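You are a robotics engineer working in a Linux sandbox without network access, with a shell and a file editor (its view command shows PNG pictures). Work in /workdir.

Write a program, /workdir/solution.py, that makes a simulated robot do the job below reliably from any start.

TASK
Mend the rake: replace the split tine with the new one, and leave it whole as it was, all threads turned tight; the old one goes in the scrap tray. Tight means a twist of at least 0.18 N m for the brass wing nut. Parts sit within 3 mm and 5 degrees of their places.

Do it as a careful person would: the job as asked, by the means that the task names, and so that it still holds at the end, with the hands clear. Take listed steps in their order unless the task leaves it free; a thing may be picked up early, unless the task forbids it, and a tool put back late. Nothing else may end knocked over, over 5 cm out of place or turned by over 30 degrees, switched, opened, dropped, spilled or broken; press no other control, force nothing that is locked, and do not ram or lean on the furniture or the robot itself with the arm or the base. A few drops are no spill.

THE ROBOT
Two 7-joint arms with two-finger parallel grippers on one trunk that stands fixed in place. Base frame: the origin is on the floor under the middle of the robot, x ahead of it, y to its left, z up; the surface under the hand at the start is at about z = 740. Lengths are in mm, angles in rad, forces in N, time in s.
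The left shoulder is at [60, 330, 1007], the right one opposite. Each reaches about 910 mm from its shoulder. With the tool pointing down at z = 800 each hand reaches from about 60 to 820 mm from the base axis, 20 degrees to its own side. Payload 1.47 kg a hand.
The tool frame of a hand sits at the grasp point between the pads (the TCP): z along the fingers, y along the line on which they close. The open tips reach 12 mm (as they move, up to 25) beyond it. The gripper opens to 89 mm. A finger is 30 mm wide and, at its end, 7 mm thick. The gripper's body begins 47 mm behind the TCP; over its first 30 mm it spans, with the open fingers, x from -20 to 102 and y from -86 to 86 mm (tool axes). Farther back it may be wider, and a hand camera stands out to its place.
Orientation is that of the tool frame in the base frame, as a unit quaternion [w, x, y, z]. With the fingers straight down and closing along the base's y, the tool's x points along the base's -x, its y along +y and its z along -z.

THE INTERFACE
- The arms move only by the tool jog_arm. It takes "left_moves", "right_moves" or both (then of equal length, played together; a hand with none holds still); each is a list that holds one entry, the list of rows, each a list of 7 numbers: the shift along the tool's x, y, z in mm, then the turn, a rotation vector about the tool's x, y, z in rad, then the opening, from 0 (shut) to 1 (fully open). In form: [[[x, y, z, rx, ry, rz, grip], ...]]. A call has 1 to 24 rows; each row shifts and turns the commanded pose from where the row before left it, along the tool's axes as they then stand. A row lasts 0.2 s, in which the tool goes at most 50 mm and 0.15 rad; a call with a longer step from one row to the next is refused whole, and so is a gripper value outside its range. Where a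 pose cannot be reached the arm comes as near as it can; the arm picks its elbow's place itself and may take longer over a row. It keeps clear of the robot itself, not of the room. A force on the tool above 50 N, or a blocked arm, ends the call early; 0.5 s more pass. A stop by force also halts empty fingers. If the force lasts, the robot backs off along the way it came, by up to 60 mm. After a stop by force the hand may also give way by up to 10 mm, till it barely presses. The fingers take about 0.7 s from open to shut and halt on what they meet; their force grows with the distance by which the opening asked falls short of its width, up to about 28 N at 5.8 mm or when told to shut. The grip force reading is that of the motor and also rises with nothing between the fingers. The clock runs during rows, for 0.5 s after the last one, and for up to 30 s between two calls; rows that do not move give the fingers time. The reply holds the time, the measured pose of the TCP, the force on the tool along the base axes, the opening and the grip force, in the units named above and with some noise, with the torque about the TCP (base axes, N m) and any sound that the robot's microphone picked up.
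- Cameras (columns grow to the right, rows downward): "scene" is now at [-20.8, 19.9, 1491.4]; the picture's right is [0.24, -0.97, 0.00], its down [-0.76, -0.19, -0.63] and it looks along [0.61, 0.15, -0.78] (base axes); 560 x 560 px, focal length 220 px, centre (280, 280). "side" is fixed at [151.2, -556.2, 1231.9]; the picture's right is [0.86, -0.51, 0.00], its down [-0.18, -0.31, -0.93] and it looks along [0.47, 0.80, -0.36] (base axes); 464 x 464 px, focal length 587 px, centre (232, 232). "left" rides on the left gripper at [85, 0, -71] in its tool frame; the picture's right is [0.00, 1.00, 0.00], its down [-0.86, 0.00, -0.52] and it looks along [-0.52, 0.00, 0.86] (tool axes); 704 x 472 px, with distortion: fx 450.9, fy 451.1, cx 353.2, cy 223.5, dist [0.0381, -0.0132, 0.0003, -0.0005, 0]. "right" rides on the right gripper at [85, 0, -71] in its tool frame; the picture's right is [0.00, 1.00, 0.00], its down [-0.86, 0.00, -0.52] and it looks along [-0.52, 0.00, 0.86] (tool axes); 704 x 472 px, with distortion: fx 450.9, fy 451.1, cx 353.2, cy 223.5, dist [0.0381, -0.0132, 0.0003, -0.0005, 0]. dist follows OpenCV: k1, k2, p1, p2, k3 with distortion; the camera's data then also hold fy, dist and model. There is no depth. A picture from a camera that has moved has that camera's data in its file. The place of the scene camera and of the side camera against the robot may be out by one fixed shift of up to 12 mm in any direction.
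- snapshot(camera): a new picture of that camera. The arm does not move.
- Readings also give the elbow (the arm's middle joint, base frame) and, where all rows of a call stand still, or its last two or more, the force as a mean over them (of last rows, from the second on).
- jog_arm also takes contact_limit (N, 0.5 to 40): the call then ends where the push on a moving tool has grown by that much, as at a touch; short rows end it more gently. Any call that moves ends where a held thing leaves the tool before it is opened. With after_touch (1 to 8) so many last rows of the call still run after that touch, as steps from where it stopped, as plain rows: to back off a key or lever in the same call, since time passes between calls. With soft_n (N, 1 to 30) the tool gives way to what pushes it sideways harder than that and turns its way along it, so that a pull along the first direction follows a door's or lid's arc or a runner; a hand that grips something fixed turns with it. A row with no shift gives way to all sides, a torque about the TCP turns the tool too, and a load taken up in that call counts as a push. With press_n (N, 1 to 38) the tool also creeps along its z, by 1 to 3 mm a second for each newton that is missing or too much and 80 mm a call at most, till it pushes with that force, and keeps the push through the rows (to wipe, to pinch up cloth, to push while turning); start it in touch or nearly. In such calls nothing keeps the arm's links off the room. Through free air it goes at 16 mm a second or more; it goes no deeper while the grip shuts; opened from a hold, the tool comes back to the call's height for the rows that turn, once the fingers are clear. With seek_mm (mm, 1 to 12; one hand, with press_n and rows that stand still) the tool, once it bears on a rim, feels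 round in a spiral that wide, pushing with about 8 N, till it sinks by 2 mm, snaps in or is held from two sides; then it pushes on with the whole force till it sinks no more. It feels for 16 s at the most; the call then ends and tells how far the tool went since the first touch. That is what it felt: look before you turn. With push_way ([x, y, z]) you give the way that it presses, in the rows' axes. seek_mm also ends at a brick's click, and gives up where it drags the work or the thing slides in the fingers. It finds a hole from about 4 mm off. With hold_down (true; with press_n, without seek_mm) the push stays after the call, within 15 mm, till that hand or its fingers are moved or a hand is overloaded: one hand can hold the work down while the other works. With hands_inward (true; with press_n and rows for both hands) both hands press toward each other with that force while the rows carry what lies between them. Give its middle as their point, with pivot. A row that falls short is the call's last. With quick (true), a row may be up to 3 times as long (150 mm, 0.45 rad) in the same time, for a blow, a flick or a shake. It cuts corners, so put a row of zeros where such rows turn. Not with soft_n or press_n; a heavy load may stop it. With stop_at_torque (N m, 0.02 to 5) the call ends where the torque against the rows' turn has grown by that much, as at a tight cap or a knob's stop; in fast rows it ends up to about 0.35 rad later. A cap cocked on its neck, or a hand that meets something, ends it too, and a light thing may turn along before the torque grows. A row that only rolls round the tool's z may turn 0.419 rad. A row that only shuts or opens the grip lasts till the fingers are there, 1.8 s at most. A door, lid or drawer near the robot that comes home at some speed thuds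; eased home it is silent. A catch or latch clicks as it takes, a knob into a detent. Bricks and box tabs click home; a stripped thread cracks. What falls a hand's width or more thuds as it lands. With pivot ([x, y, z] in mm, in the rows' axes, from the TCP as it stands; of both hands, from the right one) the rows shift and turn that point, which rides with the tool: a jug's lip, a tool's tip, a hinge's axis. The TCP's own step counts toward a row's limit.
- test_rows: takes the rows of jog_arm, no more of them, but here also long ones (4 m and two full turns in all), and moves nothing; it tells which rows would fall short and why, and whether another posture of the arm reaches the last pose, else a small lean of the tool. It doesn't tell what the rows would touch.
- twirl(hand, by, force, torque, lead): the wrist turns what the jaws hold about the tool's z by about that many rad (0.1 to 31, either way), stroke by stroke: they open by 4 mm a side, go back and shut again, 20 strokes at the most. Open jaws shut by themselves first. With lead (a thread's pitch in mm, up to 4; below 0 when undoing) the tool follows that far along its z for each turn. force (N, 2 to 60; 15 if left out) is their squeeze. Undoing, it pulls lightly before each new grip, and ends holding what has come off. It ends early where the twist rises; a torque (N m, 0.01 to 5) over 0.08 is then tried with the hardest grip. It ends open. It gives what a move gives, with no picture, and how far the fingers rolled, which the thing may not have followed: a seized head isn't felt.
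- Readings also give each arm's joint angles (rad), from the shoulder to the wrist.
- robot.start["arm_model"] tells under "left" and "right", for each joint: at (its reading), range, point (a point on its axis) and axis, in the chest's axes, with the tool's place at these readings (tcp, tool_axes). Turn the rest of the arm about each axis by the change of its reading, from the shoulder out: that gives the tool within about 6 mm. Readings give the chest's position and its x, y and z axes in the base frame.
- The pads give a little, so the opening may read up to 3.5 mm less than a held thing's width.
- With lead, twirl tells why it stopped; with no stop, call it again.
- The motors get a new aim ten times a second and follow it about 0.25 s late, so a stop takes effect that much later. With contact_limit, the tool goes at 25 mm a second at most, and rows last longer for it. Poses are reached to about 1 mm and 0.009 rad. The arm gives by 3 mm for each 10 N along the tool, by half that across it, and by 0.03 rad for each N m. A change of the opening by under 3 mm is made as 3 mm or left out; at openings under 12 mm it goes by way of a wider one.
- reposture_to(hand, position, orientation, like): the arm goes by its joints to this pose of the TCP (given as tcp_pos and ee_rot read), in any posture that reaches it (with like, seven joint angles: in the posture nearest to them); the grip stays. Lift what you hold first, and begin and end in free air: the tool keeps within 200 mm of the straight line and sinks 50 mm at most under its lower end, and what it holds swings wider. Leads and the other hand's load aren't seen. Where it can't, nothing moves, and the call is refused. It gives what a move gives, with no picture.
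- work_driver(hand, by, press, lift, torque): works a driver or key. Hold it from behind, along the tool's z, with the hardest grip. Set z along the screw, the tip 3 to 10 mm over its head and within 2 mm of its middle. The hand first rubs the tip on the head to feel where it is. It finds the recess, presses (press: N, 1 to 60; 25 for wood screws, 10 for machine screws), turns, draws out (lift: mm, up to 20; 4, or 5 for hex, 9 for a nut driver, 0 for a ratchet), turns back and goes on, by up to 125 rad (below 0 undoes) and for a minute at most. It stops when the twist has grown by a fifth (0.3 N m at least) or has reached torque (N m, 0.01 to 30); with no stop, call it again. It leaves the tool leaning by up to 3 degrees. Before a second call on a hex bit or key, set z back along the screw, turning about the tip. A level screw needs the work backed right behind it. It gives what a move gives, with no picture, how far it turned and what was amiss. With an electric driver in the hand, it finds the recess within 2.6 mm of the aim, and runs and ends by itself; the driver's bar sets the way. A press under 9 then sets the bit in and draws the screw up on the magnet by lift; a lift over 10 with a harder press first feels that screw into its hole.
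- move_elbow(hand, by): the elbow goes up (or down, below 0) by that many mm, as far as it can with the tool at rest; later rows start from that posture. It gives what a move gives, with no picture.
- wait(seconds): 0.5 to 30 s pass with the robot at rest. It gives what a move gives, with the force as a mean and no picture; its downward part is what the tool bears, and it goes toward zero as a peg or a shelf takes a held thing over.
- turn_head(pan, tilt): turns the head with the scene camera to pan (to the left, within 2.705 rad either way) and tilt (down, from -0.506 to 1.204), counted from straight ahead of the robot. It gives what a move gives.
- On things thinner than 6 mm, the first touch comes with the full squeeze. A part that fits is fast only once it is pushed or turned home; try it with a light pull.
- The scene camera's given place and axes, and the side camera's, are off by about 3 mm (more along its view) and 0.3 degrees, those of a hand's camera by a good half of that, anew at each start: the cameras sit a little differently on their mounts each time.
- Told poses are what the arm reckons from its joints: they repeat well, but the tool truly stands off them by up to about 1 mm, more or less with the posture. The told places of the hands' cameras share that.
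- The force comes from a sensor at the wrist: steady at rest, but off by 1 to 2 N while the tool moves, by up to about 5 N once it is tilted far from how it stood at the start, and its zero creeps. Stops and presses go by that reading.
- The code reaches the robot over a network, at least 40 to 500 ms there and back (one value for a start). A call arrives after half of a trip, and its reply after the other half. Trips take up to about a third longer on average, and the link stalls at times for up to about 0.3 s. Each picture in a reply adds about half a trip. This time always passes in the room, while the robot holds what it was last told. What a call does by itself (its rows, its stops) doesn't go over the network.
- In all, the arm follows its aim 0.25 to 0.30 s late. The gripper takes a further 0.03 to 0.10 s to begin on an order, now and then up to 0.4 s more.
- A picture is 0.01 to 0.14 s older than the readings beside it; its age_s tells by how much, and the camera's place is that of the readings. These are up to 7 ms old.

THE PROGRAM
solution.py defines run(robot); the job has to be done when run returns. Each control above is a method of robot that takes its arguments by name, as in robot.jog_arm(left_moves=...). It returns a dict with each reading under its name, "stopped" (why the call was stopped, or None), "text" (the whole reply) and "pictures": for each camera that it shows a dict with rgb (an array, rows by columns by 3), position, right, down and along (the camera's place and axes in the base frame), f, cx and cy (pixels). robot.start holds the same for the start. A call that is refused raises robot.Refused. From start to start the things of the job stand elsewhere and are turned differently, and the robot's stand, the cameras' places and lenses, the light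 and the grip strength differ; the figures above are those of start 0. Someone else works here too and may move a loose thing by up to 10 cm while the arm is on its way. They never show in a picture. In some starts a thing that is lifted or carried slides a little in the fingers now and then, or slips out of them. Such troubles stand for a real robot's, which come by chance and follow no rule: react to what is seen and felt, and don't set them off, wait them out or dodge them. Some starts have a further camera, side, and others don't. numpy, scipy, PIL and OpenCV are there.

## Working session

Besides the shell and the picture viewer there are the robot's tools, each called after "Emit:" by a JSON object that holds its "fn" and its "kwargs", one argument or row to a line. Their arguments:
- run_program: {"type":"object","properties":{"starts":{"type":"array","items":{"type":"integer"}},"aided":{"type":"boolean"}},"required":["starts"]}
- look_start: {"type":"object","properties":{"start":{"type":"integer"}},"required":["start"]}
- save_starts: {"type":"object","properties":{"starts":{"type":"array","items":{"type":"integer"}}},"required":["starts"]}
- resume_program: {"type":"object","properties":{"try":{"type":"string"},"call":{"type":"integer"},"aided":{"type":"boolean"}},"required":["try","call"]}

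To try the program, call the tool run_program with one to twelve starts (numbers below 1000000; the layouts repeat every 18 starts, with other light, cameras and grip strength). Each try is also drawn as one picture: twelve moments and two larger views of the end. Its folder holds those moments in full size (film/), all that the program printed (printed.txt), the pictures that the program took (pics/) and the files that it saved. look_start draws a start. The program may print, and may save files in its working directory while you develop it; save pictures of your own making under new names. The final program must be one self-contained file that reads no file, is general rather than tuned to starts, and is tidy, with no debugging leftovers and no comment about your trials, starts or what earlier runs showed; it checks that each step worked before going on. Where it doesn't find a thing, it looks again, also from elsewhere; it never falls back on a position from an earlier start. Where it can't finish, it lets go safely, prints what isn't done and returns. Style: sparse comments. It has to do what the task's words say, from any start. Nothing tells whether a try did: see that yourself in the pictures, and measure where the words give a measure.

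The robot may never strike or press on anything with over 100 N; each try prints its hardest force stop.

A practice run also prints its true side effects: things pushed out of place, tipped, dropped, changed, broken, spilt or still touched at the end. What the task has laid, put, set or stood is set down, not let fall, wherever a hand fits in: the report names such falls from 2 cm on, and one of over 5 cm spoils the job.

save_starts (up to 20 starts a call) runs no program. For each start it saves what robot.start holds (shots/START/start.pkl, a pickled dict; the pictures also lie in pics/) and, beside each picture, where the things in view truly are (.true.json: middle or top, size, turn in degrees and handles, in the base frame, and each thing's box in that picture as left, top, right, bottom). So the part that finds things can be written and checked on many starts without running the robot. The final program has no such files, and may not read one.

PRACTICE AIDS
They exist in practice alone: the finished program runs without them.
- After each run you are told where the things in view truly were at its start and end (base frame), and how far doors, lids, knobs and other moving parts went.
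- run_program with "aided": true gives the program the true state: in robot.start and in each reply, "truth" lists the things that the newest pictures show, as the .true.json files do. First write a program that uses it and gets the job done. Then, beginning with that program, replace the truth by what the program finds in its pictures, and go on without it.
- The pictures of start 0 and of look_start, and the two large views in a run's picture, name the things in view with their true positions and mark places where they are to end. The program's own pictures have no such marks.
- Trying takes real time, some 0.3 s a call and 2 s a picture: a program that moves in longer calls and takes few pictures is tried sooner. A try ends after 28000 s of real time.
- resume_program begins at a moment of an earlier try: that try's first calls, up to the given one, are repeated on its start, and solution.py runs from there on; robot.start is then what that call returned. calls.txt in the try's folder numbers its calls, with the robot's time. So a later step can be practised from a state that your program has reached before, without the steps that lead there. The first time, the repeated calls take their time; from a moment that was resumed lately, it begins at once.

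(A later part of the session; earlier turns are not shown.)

```bash
cd /workdir && cat src/30_parts.py src/35_loose.py
```

```text
# ---------------------------------------------------------------- the parts in a picture
# A pose is (position, rotation). A nut's origin is under its hub, the keeper's in the middle of its top face,
# a tine's on top of its head; z is up when they sit on the rake, x runs along the wings or the keeper.

def hub_outline():
    return np.vstack([ring(HUB_RADIUS, HUB_HEIGHT, count=40), ring(3.17, HUB_HEIGHT, count=24)])


def wing_outline(eye):
    """The edges of both wings that are in view from the eye."""
    pieces = []
    for end in (1, -1):
        for face in (1.85, -1.85):
            corners = [(end * r, face, z) for r, z in WING[1 if face * eye[1] > 2 or end * eye[0] > 40 else 2:]]
            pieces += [line(a, b, 1 + int(norm(np.subtract(a, b)) / 2.5)) for a, b in zip(corners, corners[1:])]
    return np.vstack(pieces)


def flanks(eye, stations, count):
    """The two sides of a round body, given as (radius, height) pairs."""
    side = heading(bearing(eye) + PI / 2)
    return np.vstack([line(way * r0 * side + z0 * UP, way * r1 * side + z1 * UP, count)
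                      for way in (1, -1) for (r0, z0), (r1, z1) in zip(stations, stations[1:])])


def nut_outline(eye):
    front = bearing(eye)
    return np.vstack([hub_outline(), wing_outline(eye), ring(HUB_RADIUS, 0.0, front - 1.3, front + 1.3, 14)])


def stud_outline(eye, length):
    back = bearing(eye) + PI
    return np.vstack([flanks(eye, [(3.0, -1.0), (3.0, 2 - length)], 10), ring(2.9, -0.7, back - 1.5, back + 1.5, 14)])


def keeper_outline(eye, start=-KEEPER[0] / 2):
    """Edges and holes of the keeper, from start to its end."""
    length, width, thickness = KEEPER / [2, 2, 1]
    pieces = []
    for way in (1, -1):
        for z in (0, -thickness)[:1 + int(way * eye[1] > width)]:
            pieces.append(line((start, way * width, z), (length, way * width, z), int((length - start) / 5)))
        if way * length < start:
            continue
        for z in (0, -thickness)[:1 + int(way * eye[0] > length)]:
            pieces.append(line((way * length, 1 - width, z), (way * length, width - 1, z), 8))
        hole = way * STUD_SPAN * X
        pieces.append(ring(3.8, 0.0, count=32) + hole)
        skew, back = thickness * norm((eye - hole)[:2]) / eye[2] / 7.6, bearing(hole - eye)
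        if skew < 0.8:
            pieces.append(ring(3.8, -thickness, back - np.arccos(skew), back + np.arccos(skew), 8) + hole)
    return np.vstack(pieces)


def head_outline(eye):
    back = bearing(eye) + PI
    return np.vstack([ring(HEAD_RADIUS, -0.6, back - 1.6, back + 1.6, 20),
                      ring(HEAD_RADIUS - 0.4, 0.0, back + 2.0, back + 2 * PI - 2.0, 8),
                      flanks(eye, [(HEAD_RADIUS, -1.0), (HEAD_RADIUS, 1 - HEAD_HEIGHT)], 4)])


def tine_outline(eye):
    front = bearing(eye)
    return np.vstack([ring(HEAD_RADIUS - 0.2, 0.0, count=40), ring(HEAD_RADIUS, -HEAD_HEIGHT, front - 1.5, front + 1.5, 12),
                      flanks(eye, [(5.0, -35.0), (5.0, -73.0), (1.8, -TINE_LENGTH)], 8),
                      ring(1.8, -TINE_LENGTH, front - 1.5, front + 1.5, 8)])


def tray_outline():
    x, y = TRAY / 2
    return np.vstack([line((12 - x, way * y, 0), (x - 12, way * y, 0), 24) for way in (1, -1)]
                     + [line((way * x, 12 - y, 0), (way * x, y - 12, 0), 18) for way in (1, -1)])


def fit_level(view, outline, point, yaw, spread, reaches):
    """Fits place and yaw of a level thing; returns them and the share of its outline found."""
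    numbers, found = fit_edges(view, lambda n: placed(outline, upright(at(n, point[2]), n[2])),
                               [*point[:2], yaw], spread, reaches)
    return at(numbers, point[2]), numbers[2], found


def fit_round(view, outline, point, reach):
    """Finds a round thing within reach of a point; returns its place and the share of its outline found."""
    radius = norm(outline[..., :2], axis=-1).max()
    point = point + slide_to_edges(view, outline + point, reach)
    numbers, found = fit_edges(view, lambda n: outline * [n[2], n[2], 1] + at(n, point[2]),
                               [*point[:2], 1], [2, 2, 0.15 / radius])
    return at(numbers, point[2]), found * (abs(numbers[2] - 1) * radius < 0.8)


def fit_held(view, outline_from, tool, grasp, tilts=(0.0,), reach=4.0):
    """Fits the pose of a thing in the tool's frame; the pads leave it free to slide and to swing between them."""
    def pose_of(numbers):
        return grasp[0] + numbers[:3], turn(numbers[3] * Y) @ turn(numbers[4] * UP) @ turn(numbers[5] * X) @ grasp[1]

    def model(numbers):
        return placed(placed(outline, pose_of(numbers)), tool)

    fits = []
    for tilt in tilts:
        guess = np.array([0, 0, 0, tilt, 0, 0.0])
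        outline = outline_from(local(local(view.eye, tool), pose_of(guess)))
        shift = slide_to_edges(view, model(guess), reach, tool[1][:, 2]) @ tool[1]
        for start in (guess, guess + [*shift, 0, 0, 0]):
            numbers, found = fit_edges(view, model, start, [1.5, 0.5, 0.7, 0.04, 0.02, 0.005], (6, 4, 3, 2, 1.5, 1.5))
            fits.append((found - 0.4 * abs(numbers[3]), pose_of(numbers), found))
    return max(fits, key=lambda fit: fit[0])[1:]


def see_nut(view, point, reach):
    """An upright nut near a point of its base: (place, yaw of the wings), or None."""
    point, found = fit_round(view, hub_outline(), point, reach)
    if found < 0.55 or view.share(view.yellow, ring(5.7, HUB_HEIGHT)[:, 0] + point) < 0.5:
        return None
    ridge = np.array([(end * r, 0, z) for end in (1, -1) for r, z in [(11, 17), (12.5, 19), (14, 20), (16, 20), (16, 16)]])

    def fits(yaw):
        pose = upright(point, yaw)
        pixels, normals = crossings(view, placed(wing_outline(local(view.eye, pose)), pose))
        edges = np.minimum(contrast(view, pixels, 1.2 * normals), 0.4).mean()
        return view.share(brass, placed(ridge, pose)) + 3 * edges

    brass = view.brass.astype(np.float32)
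    return point, max(rad(np.arange(0, 180, 2)), key=fits)


def see_stud(view, point, length, reach=3):
    """The top of a stud that stands so far out of the keeper or the beam, or None."""
    point, found = fit_round(view.hues(), stud_outline(view.eye - point, length), point, reach)
    return point if found > 0.4 and view.share(view.grey, [point - k * UP for k in range(6)]) > 0.4 else None


def see_head(view, point, reach, pale=True):
    """The top of a standing tine's head, or None; sound tines are pale, the split one is grey."""
    point, found = fit_round(view, head_outline(view.eye - point), point, reach)
    colour = view.yellow & (view.light > 0.7) if pale else ~view.yellow & ~view.bench
    return point if found > 0.42 and view.share(colour, ring(5, 0.0)[:, 0] + point) > 0.8 else None


def see_keeper(view, point, yaw, reach=6):
    """A level keeper near a guess that may be off by reach along it: (middle of its top, yaw), or None."""
    def hole_mark(hole):
        pixels, normals = crossings(view, ring(3.8, 0.0) + hole)
        return np.minimum(contrast(view, pixels, 1.2 * normals), 0.4).mean() * view.share(red, ring(7.5, 0.0)[:, 0] + hole)

    red, outline = view.red.astype(np.float32), keeper_outline(local(view.eye, upright(point, yaw)))
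    point, yaw, _ = fit_level(view, outline, point, yaw, [3, 3, 0.02], (12, 8, 5, 3))
    mark, shift = max((hole_mark(point + (shift + end) * heading(yaw)), shift)
                      for end in (STUD_SPAN, -STUD_SPAN) for shift in np.arange(-reach, reach, 0.7))
    point, yaw, found = fit_level(view, outline, point + shift * heading(yaw), yaw, [2, 2, 0.01], (5, 3, 2, 1.5))
    return (point, yaw) if found > 0.42 and mark > 0.12 else None


def spot_tray(view, hidden):
    """The tray as a bright rectangle with bench around it: (middle of its rim, yaw), or None."""
    step = 3.0
    grid = np.mgrid[150:1000:step, -700:700:step, TRAY_RIM:TRAY_RIM + 1].transpose(1, 2, 3, 0)[:, :, 0]
    pixels = view.project(grid)
    marks = ((view.grey & (view.light > 0.5)).astype(np.float32) - view.bench) * ~hidden
    chart = view.sample(marks, pixels) * view.inside(pixels).astype(np.float32)
    offsets = np.mgrid[-36:37, -36:37].transpose(1, 2, 0) * step
    best = (0.4, None, 0.0)
    for yaw in rad(np.arange(0, 180, 6)):
        beyond = (abs(offsets @ turn(yaw * UP)[:2, :2]) - TRAY / 2).max(2)
        within, around = (beyond < -2) & (beyond > -30), (beyond > 3) & (beyond < 20)
        scores = [cv2.filter2D(chart, -1, (zone / zone.sum()).astype(np.float32), borderType=cv2.BORDER_CONSTANT)
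                  for zone in (within, around)]
        score = np.minimum(scores[0], -1.3 * scores[1]) + 0.2 * (scores[0] - scores[1])
        index = np.unravel_index(score.argmax(), score.shape)
        if score[index] > best[0]:
            best = (score[index], grid[index], yaw)
    if best[1] is None:
        return None
    point, yaw, found = fit_level(view, tray_outline(), best[1], best[2], [4, 4, 0.06], (8, 5, 3, 2, 2))
    return (point, yaw) if found > 0.4 else None


# ---------------------------------------------------------------- parts that lie anyhow

def rod(*stations):
    return np.vstack([ring(radius, height, count=14)[:, 0] for radius, height in stations])


def slant(axis, other_axis):
    """Angle between two lines, in degrees."""
    return np.degrees(np.arccos(min(abs(axis @ other_axis), 1.0)))


class Part:
    """A body of convex pieces.

    Each kind tells the attitudes in which it rests, its colour, where it can be held (cost, place of the
    fingertips, yaw and pitch of the tool), and its fault: how far an attitude is from the one wanted.
    """
    rolls = (0,)

    def __init__(self, name, pieces):
        self.name = name
        self.points, self.cuts = np.vstack(pieces), np.cumsum([len(piece) for piece in pieces])[:-1]
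        self.middle = (self.points.min(0) + self.points.max(0)) / 2
        self.size = np.ptp(self.points, axis=0).max()

    def foot(self, pose):
        return placed(self.points, pose)[:, 2].min()

    def resting(self, point, rotation):
        """The pose with the part's middle over a point and its foot at the point's height."""
        origin = at(point - rotation @ self.middle, 0)
        return at(origin, point[2] - self.foot((origin, rotation))), rotation


class Nut(Part):
    opening = 46.0
    rests = [turn(rad(roll) * Y) @ turn(rad(tilt) * X)
             for tilt, roll in ((0, 0), (90, -22), (90, 0), (90, 22), (128, 0), (180, 0))]

    def __init__(self):
        wings = [np.array([(end * r, face, z) for r, z in WING for face in (1.85, -1.85)]) for end in (1, -1)]
        super().__init__('nut', [rod((HUB_RADIUS, 0), (HUB_RADIUS, HUB_HEIGHT)), *wings])

    def colour(self, view):
        return view.brass

    def holds(self, pose):
        """A lying nut is best held by its wing tips, with its base sticking out from the fingers."""
        baseward = near(bearing(pose[1][:, 0]) + PI / 2, bearing(-pose[1][:, 2]), PI)
        lying = pose[1][2, 2] < 0.7
        height = self.foot(pose) + (-1.5 if lying else 2)
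        if lying:
            yield 0, at(placed(18 * UP, pose), height) - 7 * heading(baseward), baseward, 0.0
        for quarter in range(4):
            yield 60 - 10 * (quarter % 2), at(placed(self.middle, pose), height), baseward + quarter * PI / 2, 0.0

    def fault(self, rotation, yaw):
        """Let go at under 40 degrees, a nut rights itself; else it had best lie on its hub."""
        tilt = np.degrees(np.arccos(np.clip(rotation[2, 2], -1, 1)))
        return min(tilt, 40 + 4 * abs(tilt - 90), 90 + 4 * abs(tilt - 128))


class Keeper(Part):
    opening, rests, rolls = 38.0, [np.eye(3), turn(PI / 2 * X)], (0, 45, -45)

    def __init__(self):
        super().__init__('keeper', [np.array([KEEPER * [x, y, z] for x in (-0.5, 0.5) for y in (-0.5, 0.5) for z in (-1, 0)])])

    def colour(self, view):
        return view.red

    def holds(self, pose):
        depth = abs(pose[1][2, 1:]) @ KEEPER[1:] / 2 - 11
        for axis in (pose[1][:, 0], -pose[1][:, 0]):
            for along in (0, 55, -55, 100, -100):
                tips = placed(self.middle, pose) + along * axis + depth * UP
                yield abs(along) / 3, tips, bearing(axis), np.arcsin(axis[2])

    def fault(self, rotation, yaw):
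        return slant(rotation[:, 2], UP) + slant(rotation[:, 0], heading(yaw))


class Tine(Part):
    opening, rests = 30.0, [turn(rad(87) * Y)]

    def __init__(self, name, pale):
        self.pale = pale
        super().__init__(name, [rod((HEAD_RADIUS, 0), (HEAD_RADIUS, -HEAD_HEIGHT)),
                                rod((5, -HEAD_HEIGHT), (5, -73), (1.8, -TINE_LENGTH))])

    def colour(self, view):
        if self.pale:
            return view.yellow & ~view.brass
        around = cv2.morphologyEx(view.light, cv2.MORPH_CLOSE, np.ones((35, 35)))
        return (view.light < 0.8 * around) & ~(view.bench | view.yellow | view.red | view.dark)

    def holds(self, pose):
        """The new tine is best held by its head, with the point away from the camera."""
        for down, radius in ((5, 8), (45, 6), (70, 5)):
            for way in (1, -1):
                cost = 0.7 * (down - 5) + 30 * (way < 0) if self.pale else abs(down - 45)
                yield cost, placed(-down * UP, pose) - radius * UP, bearing(-way * pose[1][:, 2]), 0.0

    def fault(self, rotation, yaw):
        return slant(rotation[:, 2], heading(yaw))


NUT, STRIP, NEW_TINE, SPLIT_TINE = Nut(), Keeper(), Tine('new tine', True), Tine('split tine', False)


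class Patch:
    """The pixels of a part's colour near a point, in a picture where some of the part may be hidden."""

    def __init__(self, view, part, shown, hidden, point):
        labels = cv2.connectedComponents(shown.astype(np.uint8))[1]
        close = view.covered([cube(point, part.size / 4)]) & shown
        self.view, self.part, self.shown = view, part, np.isin(labels, labels[close])
        self.against = np.where(hidden | shown, 0.35, 1.0) * ~self.shown
        self.area = self.shown.sum()

    def overlap(self, pose):
        """The number of pixels that silhouette and colour share, and the number that either takes up."""
        pixels = self.view.project(placed(self.part.points, pose))
        low, high = (np.clip(edge, 0, self.view.size).astype(int) for edge in (pixels.min(0) - 1, pixels.max(0) + 2))
        if (high <= low).any():
            return 0, self.area
        drawn, window = np.zeros((high - low)[::-1], np.uint8), np.s_[low[1]:high[1], low[0]:high[0]]
        for piece in np.split((16 * (pixels - low)).astype(np.int32), self.part.cuts):
            cv2.fillConvexPoly(drawn, cv2.convexHull(piece), 1, shift=4)
        return np.count_nonzero(drawn & self.shown[window]), self.area + (drawn * self.against[window]).sum()


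def fit_silhouette(part, patches, point):
    """The pose, resting at about the point, that fits the patches best, and their match from 0 to 1."""
    def match(pose):
        both, either = np.sum([patch.overlap(pose) for patch in patches], 0)
        return both / max(either, 1)

    def improve(pose, moves, steps):
        best = match(pose)
        for step in steps:
            for _ in range(15):
                before = best
                for move in np.vstack([moves, -moves]) * step:
                    middle, spin = placed(part.middle, pose), turn(move[3:] * 2.5 / part.size)
                    trial = middle + move[:3] + spin @ (pose[0] - middle), spin @ pose[1]
                    if (score := match(trial)) > best:
                        best, pose = score, trial
                if best == before:
                    break
        return best, pose

    fits = []
    for rest in part.rests:
        starts = sorted((part.resting(point, turn(yaw * UP) @ rest) for yaw in rad(np.arange(0, 360, 10))), key=match)
        reverse = [pose for pose in starts if (pose[1] @ starts[-1][1].T)[0, 0] < 0]
        fits += [improve(pose, np.eye(6)[[0, 1, 5]], (8, 3, 1, 0.4)) for pose in (starts[-1], reverse[-1])]
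    fits.sort(key=lambda fit: -fit[0])
    if len(patches) > 1:
        freed = [improve(pose, np.eye(6), (6, 3, 1.5, 0.6)) for _, pose in fits[:4]]
        fits += [(score - 0.05, pose) for score, pose in freed]
    return max(fits, key=lambda fit: fit[0])[::-1]
```

```bash
cd /workdir && cat src/40_arms.py src/45_bench.py
```

```text
# ---------------------------------------------------------------- the arms

FULL_OPENING = 88.8
SAFE_HEIGHT = STUD_TOP + 50
MOST_STRETCH = 636.0


def attitude(yaw, lean=LEVEL):
    """Fingers down with the camera toward -heading(yaw), then leaned by a level rotation vector."""
    return turn(lean) @ turn(yaw * UP) @ np.diag([-1.0, 1.0, -1.0])


def yaw_and_lean(rotation):
    axis = np.cross(-UP, rotation[:, 2])
    lean = axis / max(norm(axis), 1e-9) * np.arctan2(norm(axis), -rotation[2, 2])
    return bearing(-(turn(-lean) @ rotation)[:, 0]), lean


def pitched(yaw, pitch, roll=0.0):
    """An attitude with the camera's side lowered by pitch, then rolled about heading(yaw)."""
    return turn(roll * heading(yaw)) @ attitude(yaw, pitch * heading(yaw - PI / 2))


def righting_pitch(grasp):
    """The pitch at which a part with this pose in the hand stands upright."""
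    return np.arctan2(-grasp[1][0, 2], -grasp[1][2, 2])


def other(hand):
    return HANDS[hand == 'left']


def shoulder(hand):
    return np.array([60.0, 330.0 * SIDE[hand], 1007.0])


def rest_pose(hand):
    return np.array([380.0, 340.0 * SIDE[hand], SAFE_HEIGHT + 80]), attitude(PI + SIDE[hand] * PI / 2)


def middle_yaw(hand, point):
    """The yaw at which the last joint is in the middle of its range."""
    return PI + bearing(point - shoulder(hand))


def stretch(hand, pose):
    """Distance from the shoulder to the wrist."""
    x, y, z = local(shoulder(hand), pose)
    return np.hypot(z + 247, np.hypot(x, y) - 76)


def within_reach(hand, pose):
    point, rotation = pose
    for _ in range(100):
        if stretch(hand, (point, rotation)) < MOST_STRETCH + 4:
            break
        point = point + 4 * heading(middle_yaw(hand, point))
    return point, rotation


def hand_points(width):
    half = width / 2
    slices = [(25, -15, 15, half + 7), (0, -15, 15, half + 14), (-25, -18, 18, half + 28), (-52, -20, 20, half + 42),
              (-85, -20, 20, half + 42), (-50, 40, 102, 46), (-100, -40, 102, 55), (-170, -45, 45, 55)]
    return np.array([(x, y, z) for z, back, front, side in slices
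                     for x in np.linspace(back, front, 5) for y in np.linspace(-side, side, 7)])


def gap(points, boxes):
    """Least distance from points to boxes."""
    return min((norm(np.maximum(np.maximum(low - local(points, pose), local(points, pose) - high), 0), axis=1).min()
                for pose, low, high in boxes), default=np.inf)


def best_way(hand, options, width, boxes):
    """The poses of the cheapest (cost, poses) that the arm reaches and the hand has room for, or None."""
    points, best = hand_points(width), (np.inf, None)
    for cost, poses in sorted(options, key=lambda option: option[0]):
        if cost >= best[0]:
            break
        swivel = abs(near(yaw_and_lean(poses[0][1])[0] - middle_yaw(hand, poses[0][0]), 0))
        if swivel > 2.6 or max(stretch(hand, pose) for pose in [raised(poses[0], 45), *poses]) > MOST_STRETCH:
            continue
        room = min(gap(placed(points, pose), boxes) for pose in poses)
        cost += 2 * max(20 - room, 0) + 30 * max(swivel - 2, 0)
        if room > 2 and cost < best[0]:
            best = cost, poses
    return best[1]


class Arms:
    def __init__(self, robot):
        self.robot, self.state = robot, dict(robot.start)
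        self.opening = dict.fromkeys(HANDS, FULL_OPENING)
        self.held = dict.fromkeys(HANDS, 0.0)
        self.mount_error = dict.fromkeys(HANDS, LEVEL)

    def pose(self, hand):
        w, x, y, z = self.state[hand + '_ee_rot']
        return np.array(self.state[hand + '_tcp_pos'], float), Rotation.from_quat([x, y, z, w]).as_matrix()

    def yaw(self, hand):
        point, rotation = self.pose(hand)
        last_joint = self.state[hand + '_joint angles'][6]
        return near(yaw_and_lean(rotation)[0], middle_yaw(hand, point) + SIDE[hand] * last_joint)

    def width(self, hand):
        return self.state[hand + '_grip_width']

    def force(self, hand):
        return np.array(self.state[hand + '_contact_force'], float)

    def twist(self, hand):
        return self.state[hand + '_torque'][2]

    def look(self, camera):
        return View(self.robot.snapshot(camera=camera)['pictures'][camera], self.mount_error.get(camera, LEVEL))

    def row(self, hand, shift=LEVEL, spin=LEVEL):
        return [*map(float, shift), *map(float, spin), min(self.opening[hand] / FULL_OPENING, 1.0)]

    def still(self, hand, count=1):
        return [self.row(hand)] * count

    def jaws(self, hand, width):
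        self.opening[hand] = float(width)
        if width:
            self.held[hand] = 0.0
        return self.still(hand)

    def roll(self, hand, yaw_change, step=0.4):
        count = int(np.ceil(abs(yaw_change) / step))
        return [self.row(hand, spin=-yaw_change / count * UP) for _ in range(count)]

    def path(self, hand, goals, step):
        point, rotation = self.pose(hand)
        yaw, lean, rows = self.yaw(hand), yaw_and_lean(rotation)[1], []
        for goal in goals:
            new_yaw, new_lean = yaw_and_lean(goal[1])
            new_yaw, start = near(new_yaw, middle_yaw(hand, goal[0])), point
            if abs(new_yaw - yaw) > 0.6:
                rows += self.roll(hand, new_yaw - yaw)
                yaw, rotation = new_yaw, attitude(new_yaw, lean)
            count = int(max(norm(goal[0] - start) / step, (abs(new_yaw - yaw) + norm(new_lean - lean)) / 0.14)) + 1
            for part in np.arange(1, count + 1) / count:
                ahead = start + part * (goal[0] - start)
                turned = attitude(yaw + part * (new_yaw - yaw), lean + part * (new_lean - lean))
                rows.append(self.row(hand, (ahead - point) @ rotation, rotvec(rotation.T @ turned)))
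                point, rotation = ahead, turned
            yaw, lean = new_yaw, new_lean
            rows += self.still(hand)
        return rows

    def play(self, rows, **options):
        """Runs rows for one or both hands; tells whether they ran to their end."""
        count = max(map(len, rows.values()))
        rows = {hand: moves + self.still(hand, count - len(moves)) for hand, moves in rows.items()}
        for first in range(0, count, 24):
            reply = self.robot.jog_arm(**{hand + '_moves': [moves[first:first + 24]] for hand, moves in rows.items()},
                                       **options)
            self.state.update(reply)
            for hand in HANDS:
                if self.width(hand) < self.held[hand] - 3:
                    self.held[hand] = 0.0
                    raise Again(f'a part slipped out of the {hand} hand')
            if reply['stopped'] or 'out of reach' in reply['text']:
                return False
        return True

    def run_through(self, routes, step=45):
        if not self.play({hand: self.path(hand, goals, step) + self.still(hand) for hand, goals in routes.items()}):
            raise Again('a move was cut short')

    def go(self, hand, *goals, step=45):
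        self.run_through({hand: goals}, step)

    def rise(self, hand, by, step=45):
        self.go(hand, raised(self.pose(hand), by), step=step)

    def feel(self, hand, *goals, limit=3.0, step=2.0):
        """Moves until something is touched; tells whether it was."""
        return not self.play({hand: self.path(hand, goals, step)}, contact_limit=limit)

    def reach_for(self, hand, goal, last=25):
        """Takes the open hand down around a thing, the last of the way by feel."""
        self.go(hand, raised(goal, last))
        if self.feel(hand, goal, limit=6, step=5) and self.pose(hand)[0][2] > goal[0][2] + 3:
            raise Again(f'the {hand} hand met something on its way down')

    def weigh(self, hand):
        self.play({hand: self.still(hand, 3)})
        return -self.force(hand)[2]

    def open(self, hand, width):
        self.play({hand: self.jaws(hand, width)})

    def grip(self, hand, least, most):
        self.play({hand: self.jaws(hand, 0) + self.still(hand)})
        if not least < self.width(hand) < most:
            self.open(hand, self.width(hand) + 15)
            raise Again(f'the {hand} hand missed its grip')
        self.held[hand] = least

    def travel(self, goals, height=SAFE_HEIGHT):
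        """Up, across and down to the goals; an idle hand that is in the way goes aside first."""
        routes = {}
        for hand, goal in goals.items():
            here, idle = self.pose(hand), other(hand)
            passed = np.linspace(here[0], goal[0], 20) - self.pose(idle)[0]
            if idle not in goals and not self.held[idle] and (
                    norm(passed[:, :2], axis=1).min() < 200 or SIDE[hand] * passed[-1, 1] < 100):
                self.travel({idle: rest_pose(idle), hand: here})
            routes[hand] = [goal]
            if norm((goal[0] - here[0])[:2]) > 4 or norm(rotvec(goal[1].T @ here[1])) > 0.1:
                routes[hand][:0] = [within_reach(hand, (at(pose[0], max(pose[0][2], height)), pose[1]))
                                    for pose in (here, goal)]
        self.run_through(routes)
        for hand, (point, rotation) in goals.items():
            sagging = abs(self.state[hand + '_joint angles'][4]) > 0.5
            if sagging and point[2] >= SAFE_HEIGHT and rotation[2, 2] < -0.99 and not self.held[hand]:
                self.state.update(self.robot.move_elbow(hand=hand, by=200))


# ---------------------------------------------------------------- the bench and what is on it

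LOOK_HEIGHT = BENCH + 240
TINE_HEIGHT = STUD_TOP + 130
NUT_BOX = [((-18, -9, 0), (18, 9, 21))]
BOXES = {'stand': [((-42, -174, 0), (42, 174, 8)), ((-32, 122, 0), (32, 164, 103)), ((-32, -164, 0), (32, -122, 103)),
                   ((40, -22, 0), (215, 22, 8)), ((170, -20, 0), (210, 20, 115))],
         'wood': [((-19, -146, 80), (19, 146, 109)), ((-10, -94, 20), (10, 94, 124)), ((15, -14, 83), (250, 14, 146))],
         'fittings': [((-12, -130, 108), (12, 130, 156))],
         'holder': [((-26, -40, 0), (26, 40, 52)), ((-9, -9, 0), (9, 9, 108))],
         'tray': [((-71, y - 3, -25), (71, y + 3, 0)) for y in (-53, 53)]
         + [((x - 3, -56, -25), (x + 3, 56, 0)) for x in (-68, 68)],
         'keeper': [((-128, -11, -12), (128, 11, 0))], 'left': NUT_BOX, 'right': NUT_BOX}
RAKE = ('stand', 'wood', 'fittings')


class Bench:
    """Where things are (the nuts go by the names of their hands), and how strays are found and brought back."""

    def __init__(self, robot):
        self.arms = Arms(robot)
        self.places, self.studs, self.on_stud = {}, {}, set(HANDS)
        self.set_rake(LEVEL, PI / 2)

    def set_rake(self, middle, yaw):
        self.yaw = near(yaw - PI / 2, 0, PI)
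        self.rake = upright(at(middle, BENCH), self.yaw)
        self.places.update(dict.fromkeys(RAKE, self.rake))

    def set_studs(self, places):
        self.studs.update({hand: at(point, STUD_TOP) for hand, point in places.items()})
        self.set_rake(np.mean(list(self.studs.values()), 0), bearing(self.studs['left'] - self.studs['right']))

    def camera_to(self, side):
        """The yaw that puts a hand's camera toward the left (1) or right (-1) end of the rake."""
        return self.yaw + PI + side * PI / 2

    def on_rake(self, along, height):
        return at(placed(along * Y, self.rake), height)

    def middle_spot(self):
        """A place in front of the rake that both hands reach."""
        return placed(-100 * X, self.rake)

    def boxes(self, *names):
        return [(self.places[name], np.array(low, float), np.array(high, float))
                for name in names if name in self.places for low, high in BOXES[name]]

    def obstacles(self, *but):
        return self.boxes(*(name for name in BOXES if name not in but))

    def look_down(self, hand, point, yaw, height, ahead=0.0):
        """A picture with the point so far toward the camera's side of the TCP."""
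        self.arms.travel({hand: within_reach(hand, (at(point, height) + ahead * heading(yaw), attitude(yaw)))},
                         TINE_HEIGHT if self.arms.held[hand] else SAFE_HEIGHT)
        return self.arms.look(hand)

    def search(self, name, hand, around, spot):
        """Looks from two sides where a thing should be, then over the whole bench."""
        arms, stations = self.arms, [(hand, around)]
        grid = [placed(np.array([x, y, 0]), self.rake) for x in (-110, -290, 110) for y in (-330, -110, 110, 330)]
        stations += [(HANDS[int(point[1] < 0)], point) for point in sorted(grid, key=lambda point: norm(point - around))]
        for looker, point in stations:
            if not arms.held[looker]:
                arms.jaws(looker, FULL_OPENING)
            for side in (1, -1):
                height = TINE_HEIGHT if arms.held[looker] else LOOK_HEIGHT
                found = spot(self.look_down(looker, point, self.camera_to(side * SIDE[looker]), height, -35))
                if found is not None:
                    return found
        raise Again(f'the {name} is nowhere to be seen')

    def set_down(self, hand, pose, opening):
        """Lowers what the hand holds until the bench takes it, at about this tool pose, and lets go."""
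        arms = self.arms
        arms.travel({hand: raised(pose, 40)})
        arms.go(hand, raised(pose, 20))
        arms.feel(hand, raised(pose, -8), step=3)
        arms.open(hand, opening)
        arms.rise(hand, 40, 20)

    def coloured(self, view, part):
        """The pixels of a part's colour, less those of known things that look like it."""
        alike = self.boxes('wood') if part is NEW_TINE else []
        if part is NUT:
            alike = self.boxes(*HANDS) + [cube(self.studs[hand], 20) for hand in self.on_stud]
        return part.colour(view) & ~view.covered(alike)

    def patch(self, view, part, point):
        return Patch(view, part, self.coloured(view, part), view.dark | view.covered(self.obstacles()), point)

    def candidates(self, view, part):
        """Places on the bench or on top of the rake where a picture seems to show the part."""
        for level in (BENCH, HEAD_TOP):
            for blob in view.blobs(self.coloured(view, part), level + 8, 80):
                x, y, _ = local(blob.middle, self.rake)
                possible = -400 < x < 250 if level == BENCH else abs(x) < 20 + part.size / 3 and abs(y) < 180
                if possible and part.size / 3 < blob.length < 1.6 * part.size and 6 < blob.width < 60:
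                    pose, match = fit_silhouette(part, [self.patch(view, part, blob.middle)], at(blob.middle, level))
                    if match > 0.5:
                        yield at(placed(part.middle, pose), level)

    def locate(self, part, hand, around):
        """The pose of a stray part, from two pictures taken over it."""
        def examine(view):
            for point in sorted(self.candidates(view, part), key=lambda point: norm(point - around)):
                looker = hand if SIDE[hand] * point[1] > -50 else other(hand)
                x = local(point, self.rake)[0]
                aside = (point[2] == BENCH) * np.sign(x) * max(90 - abs(x), 0) * self.rake[1][:, 0]
                self.arms.jaws(looker, FULL_OPENING)
                views = [self.look_down(looker, point + aside, self.camera_to(side * SIDE[looker]), LOOK_HEIGHT, -15)
                         for side in (-1, 1)]
                pose, match = fit_silhouette(part, [self.patch(view, part, point + 8 * UP) for view in views], point)
                if match > 0.58:
                    return pose
            return None

        return self.search(part.name, hand, around, examine)

    def pick_up(self, part, pose, owner):
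        """Lifts a stray part with whichever hand has room; returns that hand and the part's pose in it."""
        arms, foot, options = self.arms, part.foot(pose), []
        boxes = self.obstacles('fittings') if foot > BENCH + 80 else self.obstacles()
        boxes = [(place, low, high) for place, low, high in boxes if place[0][2] + high[2] > foot + 6]
        for cost, tips, yaw, slope in part.holds(pose):
            for pitch in (0, 20, -20, -40):
                rotation = pitched(yaw, slope + rad(pitch))
                goal = tips - rotation @ [12 * np.sign(pitch), 0, 25], rotation
                options.append((cost + abs(pitch), [backed(goal, 70), backed(goal, 30), goal, raised(backed(goal, 70), 60)]))
        ways = {hand: best_way(hand, options, part.opening, boxes) for hand in HANDS}
        hand = owner if ways[owner] else other(owner)
        if ways[hand] is None:
            raise Again(f'there is no room for a hand around the {part.name}')
        start, close, goal, _ = ways[hand]
        arms.travel({other(hand): rest_pose(other(hand))})
        arms.jaws(hand, part.opening)
        arms.travel({hand: start})
        arms.go(hand, close)
        if arms.feel(hand, goal, limit=5, step=4) and norm(arms.pose(hand)[0] - goal[0]) > 6:
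            arms.go(hand, start)
            raise Again(f'the {hand} hand met something beside the {part.name}')
        arms.grip(hand, 7, part.opening - 5)
        grasp = compose(inverse(arms.pose(hand)), pose)
        arms.go(hand, close, step=6)
        arms.go(hand, start, within_reach(hand, raised(start, max(STUD_TOP - 45 - foot, 0))))
        return hand, grasp

    def put_down(self, hand, part, grasp, spot, yaw):
        """Sets a part down as nearly in the wanted attitude as the hand can lean."""
        options, fingertips = [], hand_points(self.arms.width(hand))[:35]
        for way, roll, pitch in itertools.product((yaw, yaw + PI), part.rolls, range(-62, 25, 2)):
            rotation = pitched(way, rad(pitch), rad(roll))
            tool = compose(part.resting(spot, rotation @ grasp[1]), inverse(grasp))
            tool = raised(tool, max(spot[2] - placed(fingertips, tool)[:, 2].min(), 0))
            cost = part.fault(rotation @ grasp[1], yaw) + abs(pitch) / 10 - 3 * SIDE[hand] * np.sin(way)
            options.append((2 * cost, [tool]))
        way = best_way(hand, options, self.arms.width(hand) + 12, self.obstacles())
        if way is None:
            raise Again(f'there is no room to put the {part.name} down')
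        self.set_down(hand, way[0], self.arms.width(hand) + 12)

    def bring_back(self, part, owner, spot, yaw, pose=None):
        """Moves a stray part until it lies on a spot as it should, if need be from hand to hand; returns its pose."""
        around = spot
        for _ in range(6):
            pose = pose or self.locate(part, owner, around)
            if norm(at(placed(part.middle, pose), part.foot(pose)) - spot) < 30 and part.fault(pose[1], yaw) < 20:
                return pose
            hand, grasp = self.pick_up(part, pose, owner)
            around, pose = spot if hand == owner else self.middle_spot(), None
            self.put_down(hand, part, grasp, around, yaw if hand == owner else self.camera_to(1))
        raise Again(f'the {part.name} will not lie as it should')
```

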